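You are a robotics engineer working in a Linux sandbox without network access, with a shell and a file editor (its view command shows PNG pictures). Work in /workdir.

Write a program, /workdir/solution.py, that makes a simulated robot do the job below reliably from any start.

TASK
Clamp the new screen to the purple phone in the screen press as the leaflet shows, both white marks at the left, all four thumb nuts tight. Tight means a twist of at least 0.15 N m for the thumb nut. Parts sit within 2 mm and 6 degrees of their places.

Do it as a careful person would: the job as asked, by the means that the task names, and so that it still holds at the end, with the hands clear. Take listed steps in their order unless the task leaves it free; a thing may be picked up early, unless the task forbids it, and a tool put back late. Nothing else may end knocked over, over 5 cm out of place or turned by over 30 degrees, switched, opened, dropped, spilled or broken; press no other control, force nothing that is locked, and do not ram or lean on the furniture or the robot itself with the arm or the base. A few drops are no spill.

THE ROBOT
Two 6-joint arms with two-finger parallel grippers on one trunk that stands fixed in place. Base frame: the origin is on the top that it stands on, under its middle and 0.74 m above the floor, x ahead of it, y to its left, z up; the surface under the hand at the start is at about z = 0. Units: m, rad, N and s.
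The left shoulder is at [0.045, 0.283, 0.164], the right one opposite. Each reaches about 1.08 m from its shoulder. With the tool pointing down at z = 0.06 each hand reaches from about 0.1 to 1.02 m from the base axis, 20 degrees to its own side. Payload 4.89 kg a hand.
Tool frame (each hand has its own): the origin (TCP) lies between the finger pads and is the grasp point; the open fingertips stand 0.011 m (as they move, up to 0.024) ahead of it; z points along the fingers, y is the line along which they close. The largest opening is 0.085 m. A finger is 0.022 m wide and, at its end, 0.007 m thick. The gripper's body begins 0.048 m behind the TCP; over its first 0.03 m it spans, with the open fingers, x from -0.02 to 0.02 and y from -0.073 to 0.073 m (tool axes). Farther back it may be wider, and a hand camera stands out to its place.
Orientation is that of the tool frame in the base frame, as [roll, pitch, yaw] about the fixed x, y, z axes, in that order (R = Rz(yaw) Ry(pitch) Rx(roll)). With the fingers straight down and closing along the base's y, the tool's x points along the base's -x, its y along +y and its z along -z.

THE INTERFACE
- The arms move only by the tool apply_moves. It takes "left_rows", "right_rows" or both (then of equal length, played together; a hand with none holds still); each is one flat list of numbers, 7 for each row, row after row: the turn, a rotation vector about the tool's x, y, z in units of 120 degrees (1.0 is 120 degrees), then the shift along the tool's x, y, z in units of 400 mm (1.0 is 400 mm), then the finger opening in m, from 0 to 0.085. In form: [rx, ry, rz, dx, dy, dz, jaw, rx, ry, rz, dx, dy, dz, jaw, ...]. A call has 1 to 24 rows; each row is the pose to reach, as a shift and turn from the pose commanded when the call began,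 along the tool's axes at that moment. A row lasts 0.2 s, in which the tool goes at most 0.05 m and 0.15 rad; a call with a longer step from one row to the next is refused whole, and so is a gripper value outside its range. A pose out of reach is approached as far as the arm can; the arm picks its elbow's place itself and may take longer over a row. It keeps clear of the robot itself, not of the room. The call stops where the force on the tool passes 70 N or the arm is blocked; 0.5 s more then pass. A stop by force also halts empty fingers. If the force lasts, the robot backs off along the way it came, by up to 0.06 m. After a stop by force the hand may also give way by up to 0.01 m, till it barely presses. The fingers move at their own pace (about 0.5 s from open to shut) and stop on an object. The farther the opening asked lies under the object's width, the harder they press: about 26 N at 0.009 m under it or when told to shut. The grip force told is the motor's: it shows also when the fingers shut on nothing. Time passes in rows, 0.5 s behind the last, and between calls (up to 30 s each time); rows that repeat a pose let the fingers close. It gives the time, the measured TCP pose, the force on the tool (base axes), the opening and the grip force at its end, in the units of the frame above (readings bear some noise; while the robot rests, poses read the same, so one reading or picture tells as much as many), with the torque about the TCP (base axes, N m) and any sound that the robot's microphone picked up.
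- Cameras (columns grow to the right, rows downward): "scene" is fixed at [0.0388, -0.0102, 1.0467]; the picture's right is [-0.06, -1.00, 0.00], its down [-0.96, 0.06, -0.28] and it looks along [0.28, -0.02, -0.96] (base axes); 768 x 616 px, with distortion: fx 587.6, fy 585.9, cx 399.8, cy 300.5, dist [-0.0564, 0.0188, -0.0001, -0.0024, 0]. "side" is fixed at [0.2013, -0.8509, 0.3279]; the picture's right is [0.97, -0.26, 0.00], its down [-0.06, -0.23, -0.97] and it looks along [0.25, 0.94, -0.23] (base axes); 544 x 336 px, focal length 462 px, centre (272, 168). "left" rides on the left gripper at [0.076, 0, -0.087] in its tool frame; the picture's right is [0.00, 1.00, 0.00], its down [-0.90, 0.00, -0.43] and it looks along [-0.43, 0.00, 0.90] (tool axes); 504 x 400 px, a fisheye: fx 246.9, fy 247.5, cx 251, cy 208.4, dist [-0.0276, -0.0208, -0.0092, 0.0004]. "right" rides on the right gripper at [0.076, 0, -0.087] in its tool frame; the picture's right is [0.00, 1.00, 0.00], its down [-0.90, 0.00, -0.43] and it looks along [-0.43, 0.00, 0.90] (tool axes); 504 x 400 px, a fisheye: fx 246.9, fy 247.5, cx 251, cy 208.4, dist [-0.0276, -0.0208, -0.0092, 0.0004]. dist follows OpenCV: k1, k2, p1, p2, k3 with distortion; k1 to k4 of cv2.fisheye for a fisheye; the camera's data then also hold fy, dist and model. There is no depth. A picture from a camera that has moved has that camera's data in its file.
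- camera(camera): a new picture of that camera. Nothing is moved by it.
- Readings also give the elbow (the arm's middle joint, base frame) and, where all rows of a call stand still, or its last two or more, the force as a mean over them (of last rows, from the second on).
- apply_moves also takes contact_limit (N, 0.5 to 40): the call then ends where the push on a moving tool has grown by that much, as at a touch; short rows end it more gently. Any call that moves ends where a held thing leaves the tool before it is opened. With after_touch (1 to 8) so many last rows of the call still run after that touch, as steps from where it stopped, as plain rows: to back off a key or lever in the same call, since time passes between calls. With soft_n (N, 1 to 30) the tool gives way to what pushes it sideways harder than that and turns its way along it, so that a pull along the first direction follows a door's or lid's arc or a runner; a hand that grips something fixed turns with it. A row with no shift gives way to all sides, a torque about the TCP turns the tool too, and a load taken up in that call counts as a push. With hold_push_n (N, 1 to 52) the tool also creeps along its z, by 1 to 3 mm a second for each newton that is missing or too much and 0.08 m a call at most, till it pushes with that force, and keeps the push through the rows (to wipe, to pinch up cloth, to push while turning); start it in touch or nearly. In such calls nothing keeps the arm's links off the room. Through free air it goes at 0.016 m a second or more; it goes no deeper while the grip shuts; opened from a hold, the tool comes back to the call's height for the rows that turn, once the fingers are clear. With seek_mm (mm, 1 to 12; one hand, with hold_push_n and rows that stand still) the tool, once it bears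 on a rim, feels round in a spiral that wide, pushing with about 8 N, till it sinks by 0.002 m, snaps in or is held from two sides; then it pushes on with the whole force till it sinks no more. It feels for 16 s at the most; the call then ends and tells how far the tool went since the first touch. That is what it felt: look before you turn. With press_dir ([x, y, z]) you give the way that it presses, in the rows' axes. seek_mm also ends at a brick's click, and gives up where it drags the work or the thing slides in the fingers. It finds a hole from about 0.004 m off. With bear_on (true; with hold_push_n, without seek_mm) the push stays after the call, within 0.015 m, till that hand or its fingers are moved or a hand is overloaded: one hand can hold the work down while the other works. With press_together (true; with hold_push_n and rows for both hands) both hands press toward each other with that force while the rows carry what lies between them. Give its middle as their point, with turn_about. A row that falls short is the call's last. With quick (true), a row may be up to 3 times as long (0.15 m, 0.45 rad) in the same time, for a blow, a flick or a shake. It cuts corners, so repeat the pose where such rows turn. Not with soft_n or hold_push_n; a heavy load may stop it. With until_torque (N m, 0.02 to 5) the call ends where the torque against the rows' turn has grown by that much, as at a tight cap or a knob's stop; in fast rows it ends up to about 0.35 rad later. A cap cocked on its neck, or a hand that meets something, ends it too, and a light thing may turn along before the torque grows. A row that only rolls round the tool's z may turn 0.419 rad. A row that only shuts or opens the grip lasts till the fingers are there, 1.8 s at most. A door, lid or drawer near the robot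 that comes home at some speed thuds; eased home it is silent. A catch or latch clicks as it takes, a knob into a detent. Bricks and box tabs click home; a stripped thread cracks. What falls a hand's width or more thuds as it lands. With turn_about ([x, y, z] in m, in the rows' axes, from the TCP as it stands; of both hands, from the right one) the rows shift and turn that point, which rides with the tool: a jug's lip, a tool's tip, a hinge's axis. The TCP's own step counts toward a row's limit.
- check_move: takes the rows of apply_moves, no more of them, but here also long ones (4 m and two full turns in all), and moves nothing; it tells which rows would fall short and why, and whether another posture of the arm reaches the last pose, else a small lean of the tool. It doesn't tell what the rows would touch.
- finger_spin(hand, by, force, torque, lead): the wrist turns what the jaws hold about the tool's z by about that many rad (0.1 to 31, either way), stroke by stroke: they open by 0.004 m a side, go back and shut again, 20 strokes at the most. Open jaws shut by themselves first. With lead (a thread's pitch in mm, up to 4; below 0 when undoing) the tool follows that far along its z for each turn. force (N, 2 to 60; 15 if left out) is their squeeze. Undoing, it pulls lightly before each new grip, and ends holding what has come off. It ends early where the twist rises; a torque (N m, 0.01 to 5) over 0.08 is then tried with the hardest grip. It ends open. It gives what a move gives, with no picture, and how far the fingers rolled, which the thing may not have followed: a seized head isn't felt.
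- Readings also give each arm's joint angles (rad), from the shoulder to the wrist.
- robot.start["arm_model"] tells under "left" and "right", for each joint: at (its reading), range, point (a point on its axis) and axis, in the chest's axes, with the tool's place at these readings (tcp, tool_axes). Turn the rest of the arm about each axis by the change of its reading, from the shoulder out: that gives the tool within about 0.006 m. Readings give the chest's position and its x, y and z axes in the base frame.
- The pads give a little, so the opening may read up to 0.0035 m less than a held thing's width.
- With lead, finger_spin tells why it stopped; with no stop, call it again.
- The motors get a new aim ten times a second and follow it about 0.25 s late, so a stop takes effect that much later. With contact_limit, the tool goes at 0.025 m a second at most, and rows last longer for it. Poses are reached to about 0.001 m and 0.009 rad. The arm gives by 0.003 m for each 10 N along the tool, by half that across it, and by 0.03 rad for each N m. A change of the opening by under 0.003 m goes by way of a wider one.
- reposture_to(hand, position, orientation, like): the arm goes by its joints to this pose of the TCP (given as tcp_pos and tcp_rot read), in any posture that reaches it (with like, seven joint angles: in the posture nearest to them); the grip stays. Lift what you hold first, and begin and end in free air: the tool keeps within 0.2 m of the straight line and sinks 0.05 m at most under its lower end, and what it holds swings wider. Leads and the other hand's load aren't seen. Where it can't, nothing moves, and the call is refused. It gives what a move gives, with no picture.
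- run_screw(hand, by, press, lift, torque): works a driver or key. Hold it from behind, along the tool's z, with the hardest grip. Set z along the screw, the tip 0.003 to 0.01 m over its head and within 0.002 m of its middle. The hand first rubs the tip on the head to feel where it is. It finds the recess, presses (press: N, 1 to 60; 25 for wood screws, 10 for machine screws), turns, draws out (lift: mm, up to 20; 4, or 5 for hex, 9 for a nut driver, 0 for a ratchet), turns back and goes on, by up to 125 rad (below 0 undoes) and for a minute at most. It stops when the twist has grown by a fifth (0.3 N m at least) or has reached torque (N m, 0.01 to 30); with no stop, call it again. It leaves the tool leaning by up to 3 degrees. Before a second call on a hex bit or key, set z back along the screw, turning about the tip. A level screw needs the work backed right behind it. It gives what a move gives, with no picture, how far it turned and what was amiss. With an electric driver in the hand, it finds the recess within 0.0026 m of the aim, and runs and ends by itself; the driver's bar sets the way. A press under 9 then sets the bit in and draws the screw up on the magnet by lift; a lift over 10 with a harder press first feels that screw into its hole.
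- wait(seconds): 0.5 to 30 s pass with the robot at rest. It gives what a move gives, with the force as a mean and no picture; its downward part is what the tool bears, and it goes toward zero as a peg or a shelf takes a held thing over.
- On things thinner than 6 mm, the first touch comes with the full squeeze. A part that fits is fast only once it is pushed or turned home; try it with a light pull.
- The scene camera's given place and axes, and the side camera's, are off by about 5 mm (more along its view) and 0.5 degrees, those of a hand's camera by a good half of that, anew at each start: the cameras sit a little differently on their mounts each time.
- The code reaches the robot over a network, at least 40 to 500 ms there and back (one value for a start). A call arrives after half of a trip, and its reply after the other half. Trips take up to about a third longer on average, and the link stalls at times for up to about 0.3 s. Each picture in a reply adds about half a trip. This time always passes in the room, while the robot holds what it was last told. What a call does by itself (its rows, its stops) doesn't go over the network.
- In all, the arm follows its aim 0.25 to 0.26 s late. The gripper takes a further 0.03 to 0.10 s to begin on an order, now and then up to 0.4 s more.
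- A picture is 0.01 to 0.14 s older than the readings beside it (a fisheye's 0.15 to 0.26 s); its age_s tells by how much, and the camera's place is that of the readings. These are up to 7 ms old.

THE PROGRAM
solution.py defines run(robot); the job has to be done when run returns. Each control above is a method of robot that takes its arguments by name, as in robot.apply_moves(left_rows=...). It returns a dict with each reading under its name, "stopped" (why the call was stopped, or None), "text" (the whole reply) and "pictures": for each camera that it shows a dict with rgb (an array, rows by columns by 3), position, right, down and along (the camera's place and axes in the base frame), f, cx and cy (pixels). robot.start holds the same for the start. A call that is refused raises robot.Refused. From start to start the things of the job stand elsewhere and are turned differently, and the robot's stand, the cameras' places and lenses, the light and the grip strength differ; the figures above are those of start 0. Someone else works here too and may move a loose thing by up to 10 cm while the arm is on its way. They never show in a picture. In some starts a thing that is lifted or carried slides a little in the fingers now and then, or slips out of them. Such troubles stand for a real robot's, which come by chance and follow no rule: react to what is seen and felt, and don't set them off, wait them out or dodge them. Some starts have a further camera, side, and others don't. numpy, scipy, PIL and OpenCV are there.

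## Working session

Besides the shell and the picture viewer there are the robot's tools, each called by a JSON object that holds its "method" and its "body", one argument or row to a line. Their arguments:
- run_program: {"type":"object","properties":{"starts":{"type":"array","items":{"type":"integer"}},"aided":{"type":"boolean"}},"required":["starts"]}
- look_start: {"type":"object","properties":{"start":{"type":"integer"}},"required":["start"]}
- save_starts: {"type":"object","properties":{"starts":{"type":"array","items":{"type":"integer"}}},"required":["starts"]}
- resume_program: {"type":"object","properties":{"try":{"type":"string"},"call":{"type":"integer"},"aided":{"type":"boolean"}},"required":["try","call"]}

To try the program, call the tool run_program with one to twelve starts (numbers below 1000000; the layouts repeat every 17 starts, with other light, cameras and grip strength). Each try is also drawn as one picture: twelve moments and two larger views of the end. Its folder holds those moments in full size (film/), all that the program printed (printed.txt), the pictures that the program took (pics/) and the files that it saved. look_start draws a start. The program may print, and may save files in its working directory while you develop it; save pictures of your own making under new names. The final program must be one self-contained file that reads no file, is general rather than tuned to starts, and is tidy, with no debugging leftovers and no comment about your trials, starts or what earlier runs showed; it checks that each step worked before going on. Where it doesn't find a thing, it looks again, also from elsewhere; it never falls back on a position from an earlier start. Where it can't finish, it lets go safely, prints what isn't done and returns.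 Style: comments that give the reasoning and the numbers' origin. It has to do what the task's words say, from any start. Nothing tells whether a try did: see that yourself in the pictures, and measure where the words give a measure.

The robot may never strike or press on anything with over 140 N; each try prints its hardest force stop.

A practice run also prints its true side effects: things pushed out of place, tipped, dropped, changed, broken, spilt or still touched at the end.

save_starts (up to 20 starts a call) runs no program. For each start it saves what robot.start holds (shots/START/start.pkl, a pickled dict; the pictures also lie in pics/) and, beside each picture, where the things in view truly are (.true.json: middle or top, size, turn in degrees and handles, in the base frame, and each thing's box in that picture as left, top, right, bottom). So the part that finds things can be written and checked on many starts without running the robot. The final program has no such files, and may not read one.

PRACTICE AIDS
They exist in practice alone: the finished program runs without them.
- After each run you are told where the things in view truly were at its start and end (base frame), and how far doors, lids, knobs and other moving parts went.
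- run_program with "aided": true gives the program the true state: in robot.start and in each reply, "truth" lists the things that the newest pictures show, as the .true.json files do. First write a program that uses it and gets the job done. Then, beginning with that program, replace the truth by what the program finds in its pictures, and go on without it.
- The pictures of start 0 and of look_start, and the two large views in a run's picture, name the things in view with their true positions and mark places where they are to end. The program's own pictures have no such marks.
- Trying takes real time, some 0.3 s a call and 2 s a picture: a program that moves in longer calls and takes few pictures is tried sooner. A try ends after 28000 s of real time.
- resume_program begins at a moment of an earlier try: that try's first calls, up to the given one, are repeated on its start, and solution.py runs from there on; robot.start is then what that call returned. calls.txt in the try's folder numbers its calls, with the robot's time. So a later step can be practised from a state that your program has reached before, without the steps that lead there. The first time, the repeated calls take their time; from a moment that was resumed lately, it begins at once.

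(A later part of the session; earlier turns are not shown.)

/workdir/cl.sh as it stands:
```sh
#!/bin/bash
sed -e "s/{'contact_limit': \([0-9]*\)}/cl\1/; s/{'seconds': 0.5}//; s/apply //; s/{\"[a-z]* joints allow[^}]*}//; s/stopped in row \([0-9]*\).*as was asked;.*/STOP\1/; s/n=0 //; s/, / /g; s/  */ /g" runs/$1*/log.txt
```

```bash
cd /workdir; ./cl.sh 015_start6 | grep -B7 -A12 'slipped out' | sed 's/ T=\[[^]]*\]//; s/tilt [0-9.]* |/|/' | cut -c1-200;  ./cl.sh 015_start6 | grep -A22 -m1 'turn_press' | cut -c1-170
```

```text
#171 t=335.6 wait r p=[381.8 -184.5 33.0] r=[-3.138 0.005 -1.562] F=[0.5 0.0 0.0] gap=0.0596 24.2 
#172 camera right pic 28
 measure plate 0.002 d=[1.3 -0.2 0.4] [-0.0 6.0 2.0] share 0.85 at [382.1 -183.5 12.4] 90.6 | true [-0.1 -1.5 -0.4] yaw -90.0 tilt 0
 measure plate 0.008 d=[1.3 -0.4 1.2] [-2.0 7.0 2.0] share 0.98 at [382.3 -183.5 13.2] 90.6 | true [-0.3 -1.5 -1.2] yaw -90.0 tilt 0
#173 t=338.1 r n=3 p=[381.5 -185.7 44.2] r=[-3.138 0.005 -1.562] F=[-1.2 0.3 -1.9] gap=0.0596 23.8 
#174 t=339.9 r n=4 p=[380.3 -184.7 114.7] r=[-3.138 0.005 -1.562] F=[-0.8 -0.4 0.3] gap=0.0552 3.7 
#175 t=341.1 r n=9 p=[380.3 -184.7 114.7] r=[-3.138 0.005 -1.562] F=[-0.1 1.0 0.8] gap=0.0 19.2 stopped in row 1 (right hand): the held thing left the tool; the commanded pose is now the measured one 
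PRINT Trouble: the plate slipped out of the fingers
== recover 
#176 t=342.6 wait r p=[380.3 -184.7 114.7] r=[-3.138 0.005 -1.562] F=[0.0 0.0 0.8] gap=0.0 19.5 
#177 camera right pic 29
 notice (1.6s) buffer[374 -38]1.00 plate[388 -189]0.72
== fit plate
 picking (0.1s) plate 0.14 right lean 0.00 direct True
#178 t=346.9 r n=1 p=[388.1 -188.4 115.4] r=[-3.141 0.0 -1.676] F=[0.0 0.4 -0.2] gap=0.0737 0.1 
#179 t=348.3 wait r p=[388.1 -188.4 115.4] r=[-3.141 0.0 -1.676] F=[-0.4 0.3 0.8] gap=0.0737 0.0 
#180 camera right pic 30
 notice (1.2s) plate[391 -183]0.86
 measure plate 0.01 d=[-1.9 1.8 -0.0] [-0.0 0.0 -45.0] share 1.00 at [388.8 -185.2 12.0] 87.4 | true [-0.8 0.2 0.0] yaw -93.0 tilt 0
 measure plate 0.01 d=[-1.8 1.9 0.3] [6.0 16.0 -45.0] share 1.00 at [388.8 -185.2 12.3] 87.4 | true [-0.8 0.2 -0.3] yaw -93.0 tilt 0
--
#486 t=1057.7 r n=2 p=[508.7 -68.8 27.3] r=[3.142 0.003 -3.14] F=[0.0 -0.1 0.8] gap=0.0243 24.1 
#487 t=1059.2 wait r p=[508.7 -68.8 27.3] r=[3.142 0.003 -3.14] F=[-0.5 -0.2 0.3] gap=0.0243 23.6 
#488 camera right pic 71
 measure nut 0.002 d=[-1.1 0.2 0.0] [-1.0 1.0 0.0] share 0.84 at [509.3 -69.0 0.0] -179.9 | true [-1.3 -0.0 -0.0] yaw -136.0 tilt 1
 measure nut 0.008 d=[-1.9 0.3 -0.6] [-7.0 46.0 0.0] share 0.89 at [510.1 -69.1 -0.6] -179.9 | true [-2.1 0.1 0.6] yaw -136.0 tilt 1
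#489 t=1061.8 r n=4 p=[508.7 -68.8 39.3] r=[3.142 0.003 -3.14] F=[0.1 0.4 -0.4] gap=0.0243 23.3 
#490 t=1063.7 r n=4 p=[507.7 -69.1 114.3] r=[3.142 0.005 -3.14] F=[0.0 -0.3 0.2] gap=0.0 19.1 
PRINT Trouble: the nut slipped out of the fingers
== recover 
#491 t=1065.2 wait r p=[507.7 -69.1 114.0] r=[3.142 0.003 -3.14] F=[-0.1 -0.1 -0.1] gap=0.0 19.1 
#492 camera right pic 72
 notice (0.2s) nut[489 28]1.00 nut[516 -14]0.76 nut[531 -51]0.59
== fit nut
 picking (0.7s) nut 0.12 right lean 0.00 direct True
#493 t=1068.7 r n=3 p=[489.9 29.5 116.1] r=[-3.14 0.003 -3.14] F=[0.4 1.0 0.3] gap=0.0388 0.1 
#494 t=1070.3 wait r p=[490.1 29.1 116.3] r=[3.142 0.003 -3.14] F=[0.5 0.8 0.0] gap=0.0388 0.0 
#495 camera right pic 73
 notice (0.2s) nut[424 140]0.63 nut[490 31]1.00 nut[515 -10]0.79 nut[532 -47]0.62
 measure nut 0.01 d=[0.1 -1.6 0.0] [0.0 0.0 0.0] share 1.00 at [490.5 29.0 0.0] 0.0 | true [-0.5 0.0 -0.0] yaw 50.0 tilt 0
 measure nut 0.01 d=[0.1 -1.6 0.0] [0.0 0.0 0.0] share 1.00 at [490.5 29.0 0.0] 0.0 | true [-0.5 0.0 -0.0] yaw 50.0 tilt 0
== turn_press 1.5568682169055443
#11 t=55.7 l n=7 p=[386.2 33.0 115.4] r=[3.141 -0.003 1.6] F=[-0.2 0.0 -0.3] T=[-0.01 0.0 -0.02] gap=0.0852 0.0 
#12 t=57.2 wait l p=[386.3 33.3 115.5] r=[-3.141 -0.002 1.599] F=[-0.3 0.3 -0.1] T=[0.0 -0.01 -0.02] gap=0.0852 0.0 
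#13 camera left pic 3
 measure press 0.0015 d=[0.4 0.5 0.0] [0.0 0.0 1.0] share 0.98 at [384.4 97.4 0.0] 91.7 tilt 0.0 | true [0.6 -0.4 -0.0] yaw 91.0 tilt 0
#14 t=59.5 l n=3 p=[387.3 34.9 71.6] r=[-3.141 -0.002 1.599] F=[0.2 0.2 -0.2] T=[-0.02 0.01 0.01] gap=0.0852 0.1 
#15 t=61.2 l n=1 cl6 p=[386.3 34.5 53.4] r=[-3.141 -0.002 1.597] F=[0.7 -0.1 1.1] T=[0.02 0.02 -0.02] gap=0.0852 0.1 
#16 t=63.4 l n=6 cl6 p=[386.1 33.1 31.9] r=[-3.141 -0.002 1.599] F=[1.6 0.4 0.0] T=[0.02 0.03 -0.01] gap=0.0852 0.1 
#17 t=64.6 l n=1 p=[385.4 33.5 33.5] r=[-3.141 -0.002 1.599] F=[-0.5 0.5 0.6] T=[-0.03 0.0 0.0] gap=0.0852 0.2 
#18 t=65.8 l n=1 p=[385.8 34.8 31.7] r=[-3.141 -0.002 1.597] F=[-0.8 0.3 0.0] T=[0.02 -0.02 -0.01] gap=0.0852 0.0 
#19 t=67.0 l n=1 p=[386.5 34.1 31.5] r=[-3.141 -0.002 1.599] F=[0.1 -0.2 -0.4] T=[-0.01 0.01 0.01] gap=0.0852 0.0 
#20 t=68.2 l n=1 p=[386.6 33.9 33.0] r=[-3.141 -0.002 1.599] F=[-1.1 -0.5 0.5] T=[0.02 -0.06 0.04] gap=0.0852 0.1 
#21 t=69.8 l n=2 p=[386.6 33.8 32.7] r=[-3.136 0.004 1.604] F=[-1.5 0.8 0.0] T=[0.12 -0.2 0.14] gap=0.0773 23.4 
#22 t=71.0 l n=1 p=[387.2 33.2 32.2] r=[3.14 0.002 1.606] F=[-0.1 0.2 1.1] T=[-0.04 0.42 0.02] gap=0.0768 23.9 
#23 t=75.6 l n=18 p=[448.0 97.7 32.6] r=[-3.141 0.0 -3.141] F=[1.3 0.9 0.5] T=[0.2 0.05 -0.18] gap=0.0775 24.0 
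#24 t=77.2 l n=2 p=[448.2 97.9 33.5] r=[3.142 0.002 -3.131] F=[-0.2 -0.1 -0.3] T=[0.01 -0.04 0.04] gap=0.0856 0.0 
#25 t=78.8 l n=3 p=[447.6 97.3 45.4] r=[3.142 0.002 -3.131] F=[-0.4 -0.1 0.3] T=[0.0 0.0 0.0] gap=0.0856 0.1 
#26 t=80.6 l n=4 p=[447.8 96.2 116.5] r=[3.142 0.002 -3.131] F=[0.2 -0.4 -0.2] T=[0.0 0.01 -0.01] gap=0.0856 0.1 
#27 t=82.1 wait l p=[447.8 96.1 116.3] r=[3.142 0.002 -3.131] F=[-0.7 -0.4 -0.5] T=[-0.01 0.01 0.03] gap=0.0856 0.1 
#28 camera left pic 4
 measure press 0.0015 d=[-0.3 -0.6 0.0] [0.0 0.0 -6.0] share 0.95 at [384.8 98.2 0.0] 179.7 tilt 0.0 | true [0.2 0.8 -0.0] yaw 179.0 tilt 0
== turn_press 1.5763097333226028
#29 t=84.6 l n=1 p=[447.8 98.1 114.6] r=[3.141 0.002 3.136] F=[0.2 -0.4 -0.2] T=[0.03 0.0 0.03] gap=0.0856 0.1 
```

```bash
cd /workdir && ls && wc -l src/*.py && cat build.sh cl.sh
```

```text
build.sh
cl.sh
dev.py
devlog.py
devrun.py
exp1.py
exp2.py
exp_base.py
fit0.py
mont.py
orc.py
pics
pm.py
rp.py
runs
shots
solution.py
src
start0
stats.py
t1.py
t2.py
t3.py
tmp
tp.py
ts.py
tsv.py
tv.py
    8 src/00_head.py
   37 src/05_parts.py
  191 src/10_arm.py
  442 src/20_vision.py
  124 src/25_bench.py
  276 src/30_motion.py
  122 src/35_grips.py
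  182 src/37_sight.py
  319 src/40_job.py
    9 src/50_run.py
 1710 total
#!/bin/bash
# build.sh final | dev | fast [extra.py]
cd /workdir
if [ "$1" = final ]; then cat src/*.py > solution.py
else (cat src/*.py devlog.py; [ "$1" = fast ] && echo "FAST = True" || echo "FAST = False"; cat devrun.py $2) > solution.py; fi
python3 -m pyflakes solution.py 2>/dev/null | head; python3 -c "import ast;ast.parse(open('solution.py').read())"; wc -l solution.py
#!/bin/bash
sed -e "s/{'contact_limit': \([0-9]*\)}/cl\1/; s/{'seconds': 0.5}//; s/apply //; s/{\"[a-z]* joints allow[^}]*}//; s/stopped in row \([0-9]*\).*as was asked;.*/STOP\1/; s/n=0 //; s/, / /g; s/  */ /g" runs/$1*/log.txt
```

```bash
cd /workdir && cat src/00_head.py src/05_parts.py src/10_arm.py
```

```text
"""Clamp the new screen to the phone in the screen press."""
import itertools

import cv2
import numpy as np
from scipy.ndimage import map_coordinates
from scipy.sparse.csgraph import dijkstra
from scipy.spatial.transform import Rotation


# --------------------------------------------------------------------------------------
# The kit. Sizes are in metres, measured in close pictures and by touch. A part's frame has
# its origin in the middle of its underside and x along its length.
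# --------------------------------------------------------------------------------------
SIZE = {'press': (0.176, 0.124, 0.014), 'mat': (0.180, 0.160, 0.003),
        'phone': (0.132, 0.060, 0.008), 'screen': (0.128, 0.056, 0.002),
        'pad': (0.131, 0.059, 0.004), 'plate': (0.131, 0.059, 0.008),
        'bar': (0.112, 0.018, 0.010), 'buffer': (0.018, 0.018, 0.010),
        'nut': (0.025, 0.025, 0.014)}
SLABS = ('phone', 'screen', 'pad', 'plate')         # the leaflet's steps 2 to 5
RINGS = ('buffer', 'nut')
COUNT = {'press': 1, 'phone': 1, 'screen': 1, 'pad': 1, 'plate': 1, 'bar': 2, 'buffer': 4, 'nut': 4}
MAT_OFFSET = 0.235                                  # of each mat from the middle between them
RISER, RISER_OFFSET = (0.044, 0.110, 0.012), 0.047  # two blocks on each mat carry the slabs

# In the press's frame its label runs along the edge at -y, so the white marks belong at -x.
STUDS = [(x, y) for x in (-0.036, 0.036) for y in (-0.046, 0.046)]
STUD_TOP = 0.064
NEST_INNER, NEST_OUTER, NEST_ARM_END, NEST_TOP = (0.0665, 0.0305), (0.0765, 0.0384), 0.050, 0.032
# Height of each part's underside in the finished stack.
SEAT = {'phone': 0.014, 'screen': 0.021, 'pad': 0.023, 'plate': 0.027, 'bar': 0.035,
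        'buffer': 0.045, 'nut': 0.055}

# The leaflet's sheet, from the middle of its lower edge: half width, lean back and height.
LEAFLET_HALF, LEAFLET_DEPTH, LEAFLET_TOP = 0.212, 0.150, 0.270

# What isn't part of the job keeps its place by the mats: ranges of x and y from the middle
# between the mats, and heights.
FURNITURE = {'left wall': ((-1.5, 1.0), (0.60, 1.2), 2.0), 'back wall': ((0.415, 1.0), (-2.0, 2.0), 2.0),
             'cup': ((0.285, 0.390), (-0.425, -0.320), 0.125), 'bottle': ((0.275, 0.355), (0.46, 0.54), 0.21),
             'other kit, small parts': ((-0.10, 0.14), (-0.58, -0.43), 0.03),
             'other kit, posts': ((-0.045, 0.05), (-0.465, -0.44), 0.085),
             'other kit, tall parts': ((-0.11, 0.165), (-1.2, -0.505), 0.21),
             'other kit, leaflet': ((0.18, 0.42), (-1.2, -0.66), 0.29)}
WORKTOP = (-0.37, 0.40), (-0.43, 0.58)              # where loose parts may lie, likewise


# --------------------------------------------------------------------------------------
# Geometry
# --------------------------------------------------------------------------------------
UP = np.array([0.0, 0.0, 1.0])


def wrap(angle, period=2 * np.pi):
    return (angle + period / 2) % period - period / 2


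def turn(vector):
    """Rotation matrix of a rotation vector."""
    return cv2.Rodrigues(np.asarray(vector, float))[0]


def turn_of(matrix):
    """Rotation vector of a rotation matrix."""
    return Rotation.from_matrix(matrix).as_rotvec()


class Pose:
    """A place p and axes R (columns) in some frame."""

    def __init__(self, p, R=None):
        self.p = np.array(p, float)
        self.R = np.eye(3) if R is None else R

    @staticmethod
    def flat(x, y, z=0.0, yaw=0.0):
        return Pose([x, y, z], turn(UP * yaw))

    @property
    def yaw(self):
        return np.arctan2(self.R[1, 0], self.R[0, 0])

    def __matmul__(self, other):
        return Pose(self.out(other.p), self.R @ other.R)

    def inverse(self):
        return Pose(-self.R.T @ self.p, self.R.T)

    def out(self, points):
        return np.asarray(points) @ self.R.T + self.p

    def into(self, points):
        return (np.asarray(points) - self.p) @ self.R

    def moved(self, shift):
        return Pose(self.p + shift, self.R)

    def nudged(self, step):
        """Shifted by step[:3] and turned by step[3:], both in its own axes."""
        return Pose(self.out(step[:3]), self.R @ turn(step[3:]))

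    def apart(self, other):
        """Distance on the plan."""
        return np.linalg.norm((self.p - other.p)[:2])


def tool_axes(heading, lean=0.0, roll=0.0):
    """Fingers down, the camera's side (tool x) towards `heading`. A lean about the closing
    line moves the wrist away from the camera's side, a roll towards one finger."""
    c, s = np.cos(heading), np.sin(heading)
    return np.array([[c, s, 0], [s, -c, 0], [0, 0, -1.0]]) @ turn([roll, 0, 0]) @ turn([0, lean, 0])


def tip_reach(opening):
    """How far the fingertips stand ahead of the TCP (measured by touching the bench)."""
    return np.interp(opening, [0.0, 0.018, 0.025, 0.040, 0.056, 0.060, 0.070, 0.085],
                     [0.0239, 0.0242, 0.0240, 0.0225, 0.0198, 0.0189, 0.0160, 0.0107])


# --------------------------------------------------------------------------------------
# The arms as chains of balls
# --------------------------------------------------------------------------------------
# The right arm, from robot.start["arm_model"]; the left one is its mirror image.
ARM_BASE = np.array([0.06, -0.42, 0.164])
UPPER_ARM, FOREARM, SIDE_STEP, WRIST_LINK, HAND_LENGTH = 0.425, 0.392, 0.134, 0.100, 0.242
# Joint ranges (swing, shoulder, elbow, three of the wrist), a little inside the real ones
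# and away from the stretched elbow and the straight wrist, where steering is poor.
JOINT_LOW = np.array([-2.9, -1.60, 0.25, -1.10, 0.45, -2.98])
JOINT_HIGH = np.array([2.9, 1.90, 2.82, 4.70, 2.69, 2.98])


def chain(start, end, radius, count):
    return np.c_[np.linspace(start, end, count), np.full(count, radius)]


# The trunk as the pictures show it: a foot, a bracket and a pole that leans backwards.
TRUNK = np.vstack([[[0, 0, 0.025, 0.053]],
                   chain([-0.10, 0.012, 0.08], [0.064, 0.012, 0.08], 0.02, 9),
                   chain([-0.10, -0.012, 0.08], [0.064, -0.012, 0.08], 0.02, 9),
                   chain([0, 0, 0.10], [-0.17, 0, 0.80], 0.028, 22)])


def hand_balls(opening):
    """Balls (x, y, z, radius) round the gripper and its camera, in the tool frame."""
    tip, half = tip_reach(opening), opening / 2
    finger = np.array([[x, half + y, tip - back, r] for x in (-0.007, 0.0, 0.007)
                       for y, back, r in ((0.0035, 0.004, 0.0045), (0.004, 0.012, 0.005),
                                          (0.006, 0.025, 0.007))]
                      + [[0, half + 0.014, tip - 0.044, 0.016],
                         [0, 0.047 + 0.11 * opening, -0.066, 0.018],
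                         [0, 0.016 + half / 2, -0.050, 0.019]])
    body = [[0, 0, -0.088, 0.042], [0, 0, -0.125, 0.040],
            [0.078, 0, -0.102, 0.030], [0.045, 0, -0.128, 0.022]]
    return np.vstack([finger, finger * [1, -1, 1, 1], body])


class Linkage:
    """One arm's kinematics in the posture that it starts in. A configuration is (swing,
    reach and height of the wrist, the wrist's pitch, bend and roll): straight lines between
    configurations go round the arm's own base and keep an upright tool upright."""
    FOOT, INNER, OUTER = 3, 15, 26                  # the balls up to the shoulder, elbow and wrist

    def __init__(self, side):
        self.mirror = np.array([1.0, 1.0 if side == 'right' else -1.0, 1.0])
        self.base = ARM_BASE * self.mirror

    def config(self, pose):
        """The configuration for a tool pose; NaN where the wrist can't get there."""
        x, z = pose.R[:, 0] * self.mirror, pose.R[:, 2] * self.mirror
        wrist = pose.p * self.mirror - HAND_LENGTH * z - ARM_BASE
        distance = np.hypot(wrist[0], wrist[1])
        if distance < SIDE_STEP + 0.01:
            return np.full(6, np.nan)
        swing = wrap(np.arctan2(wrist[1], wrist[0]) - np.arcsin(SIDE_STEP / distance))
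        ahead = np.array([np.cos(swing), np.sin(swing), 0])
        pitch = np.arctan2(-z @ ahead, -z[2])
        link = np.cos(pitch) * ahead - np.sin(pitch) * UP
        wrist = wrist - WRIST_LINK * link
        return np.array([swing, wrist @ ahead, wrist[2], pitch, np.arccos(z @ np.cross(UP, ahead)),
                         np.arctan2(-x @ np.cross(z, link), -x @ link)])

    def frames(self, configs):
        swing, reach, height, pitch, bend, roll = np.atleast_2d(configs).T[:, :, None]
        ahead = np.cos(swing) * [1, 0, 0] + np.sin(swing) * [0, 1, 0]
        side = np.cross(UP, ahead)
        link = np.cos(pitch) * ahead - np.sin(pitch) * UP
        z = np.cos(bend) * side - np.sin(bend) * (np.sin(pitch) * ahead + np.cos(pitch) * UP)
        x = -np.cos(roll) * link - np.sin(roll) * np.cross(z, link)
        wrist = ARM_BASE + reach * ahead + height * UP
        tcp = wrist + SIDE_STEP * side + WRIST_LINK * link + HAND_LENGTH * z
        x, z = x * self.mirror, z * self.mirror
        return ahead, side, link, wrist, tcp * self.mirror, np.stack([x, np.cross(z, x), z], -1)

    def pose(self, config):
        tcp, axes = self.frames(config)[-2:]
        return Pose(tcp[0], axes[0])

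    def joints(self, configs):
        swing, reach, height, pitch, bend, roll = np.atleast_2d(configs).T
        elbow = np.arccos(np.clip((reach ** 2 + height ** 2 - UPPER_ARM ** 2 - FOREARM ** 2)
                                  / (2 * UPPER_ARM * FOREARM), -1, 1))
        shoulder = np.arctan2(reach, height) - np.arctan2(
            FOREARM * np.sin(elbow), UPPER_ARM + FOREARM * np.cos(elbow))
        return np.stack([swing, shoulder, elbow, shoulder + elbow - pitch, bend, roll], -1)

    def in_range(self, configs):
        joints = self.joints(configs)
        return np.all((joints > JOINT_LOW) & (joints < JOINT_HIGH), axis=1)

    def balls(self, configs, carried):
        """Centres (configuration, ball, 3) and radii of the arm's links, followed by those of
        `carried`, balls in the tool frame. The radii are the housings' in the pictures."""
        ahead, side, link, wrist, tcp, axes = self.frames(configs)
        shoulder = self.joints(configs)[:, 1:2]
        base = ARM_BASE + 0 * ahead
        elbow = base + UPPER_ARM * (np.sin(shoulder) * ahead + np.cos(shoulder) * UP)
        outer = wrist + SIDE_STEP * side
        links = [(base - 0.13 * UP, base, 0.065, 3),
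                 (base + 0.06 * side, base + 0.155 * side, 0.062, 3),
                 (base + 0.138 * side, elbow + 0.138 * side, 0.052, 10),
                 (elbow + 0.155 * side, elbow + 0.01 * side, 0.062, 3),
                 (elbow + 0.007 * side, wrist + 0.007 * side, 0.044, 10),
                 (wrist - 0.015 * side, outer, 0.043, 4),
                 (outer - 0.015 * link, outer + WRIST_LINK * link, 0.043, 3)]
        centres = [np.linspace(a, b, n, axis=1) * self.mirror for a, b, _, n in links]
        carried = np.vstack([chain([0, 0, -0.257], [0, 0, -0.165], 0.043, 4), carried])
        centres.append(tcp[:, None] + carried[:, :3] @ axes.transpose(0, 2, 1))
        radii = [np.full(n, r) for _, _, r, n in links] + [carried[:, 3]]
        return np.concatenate(centres, 1), np.concatenate(radii)


def ball_gap(centres, radii, others, other_radii):
    """Per configuration, the least gap between two sets of balls."""
    a, b = centres.astype(np.float32), others.astype(np.float32)
    square = (a * a).sum(-1)[..., None] + (b * b).sum(-1)[..., None, :] - 2 * a @ np.swapaxes(b, -1, -2)
    return ((np.sqrt(np.abs(square)) - other_radii.astype(np.float32)).min(2) - radii).min(1)
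```

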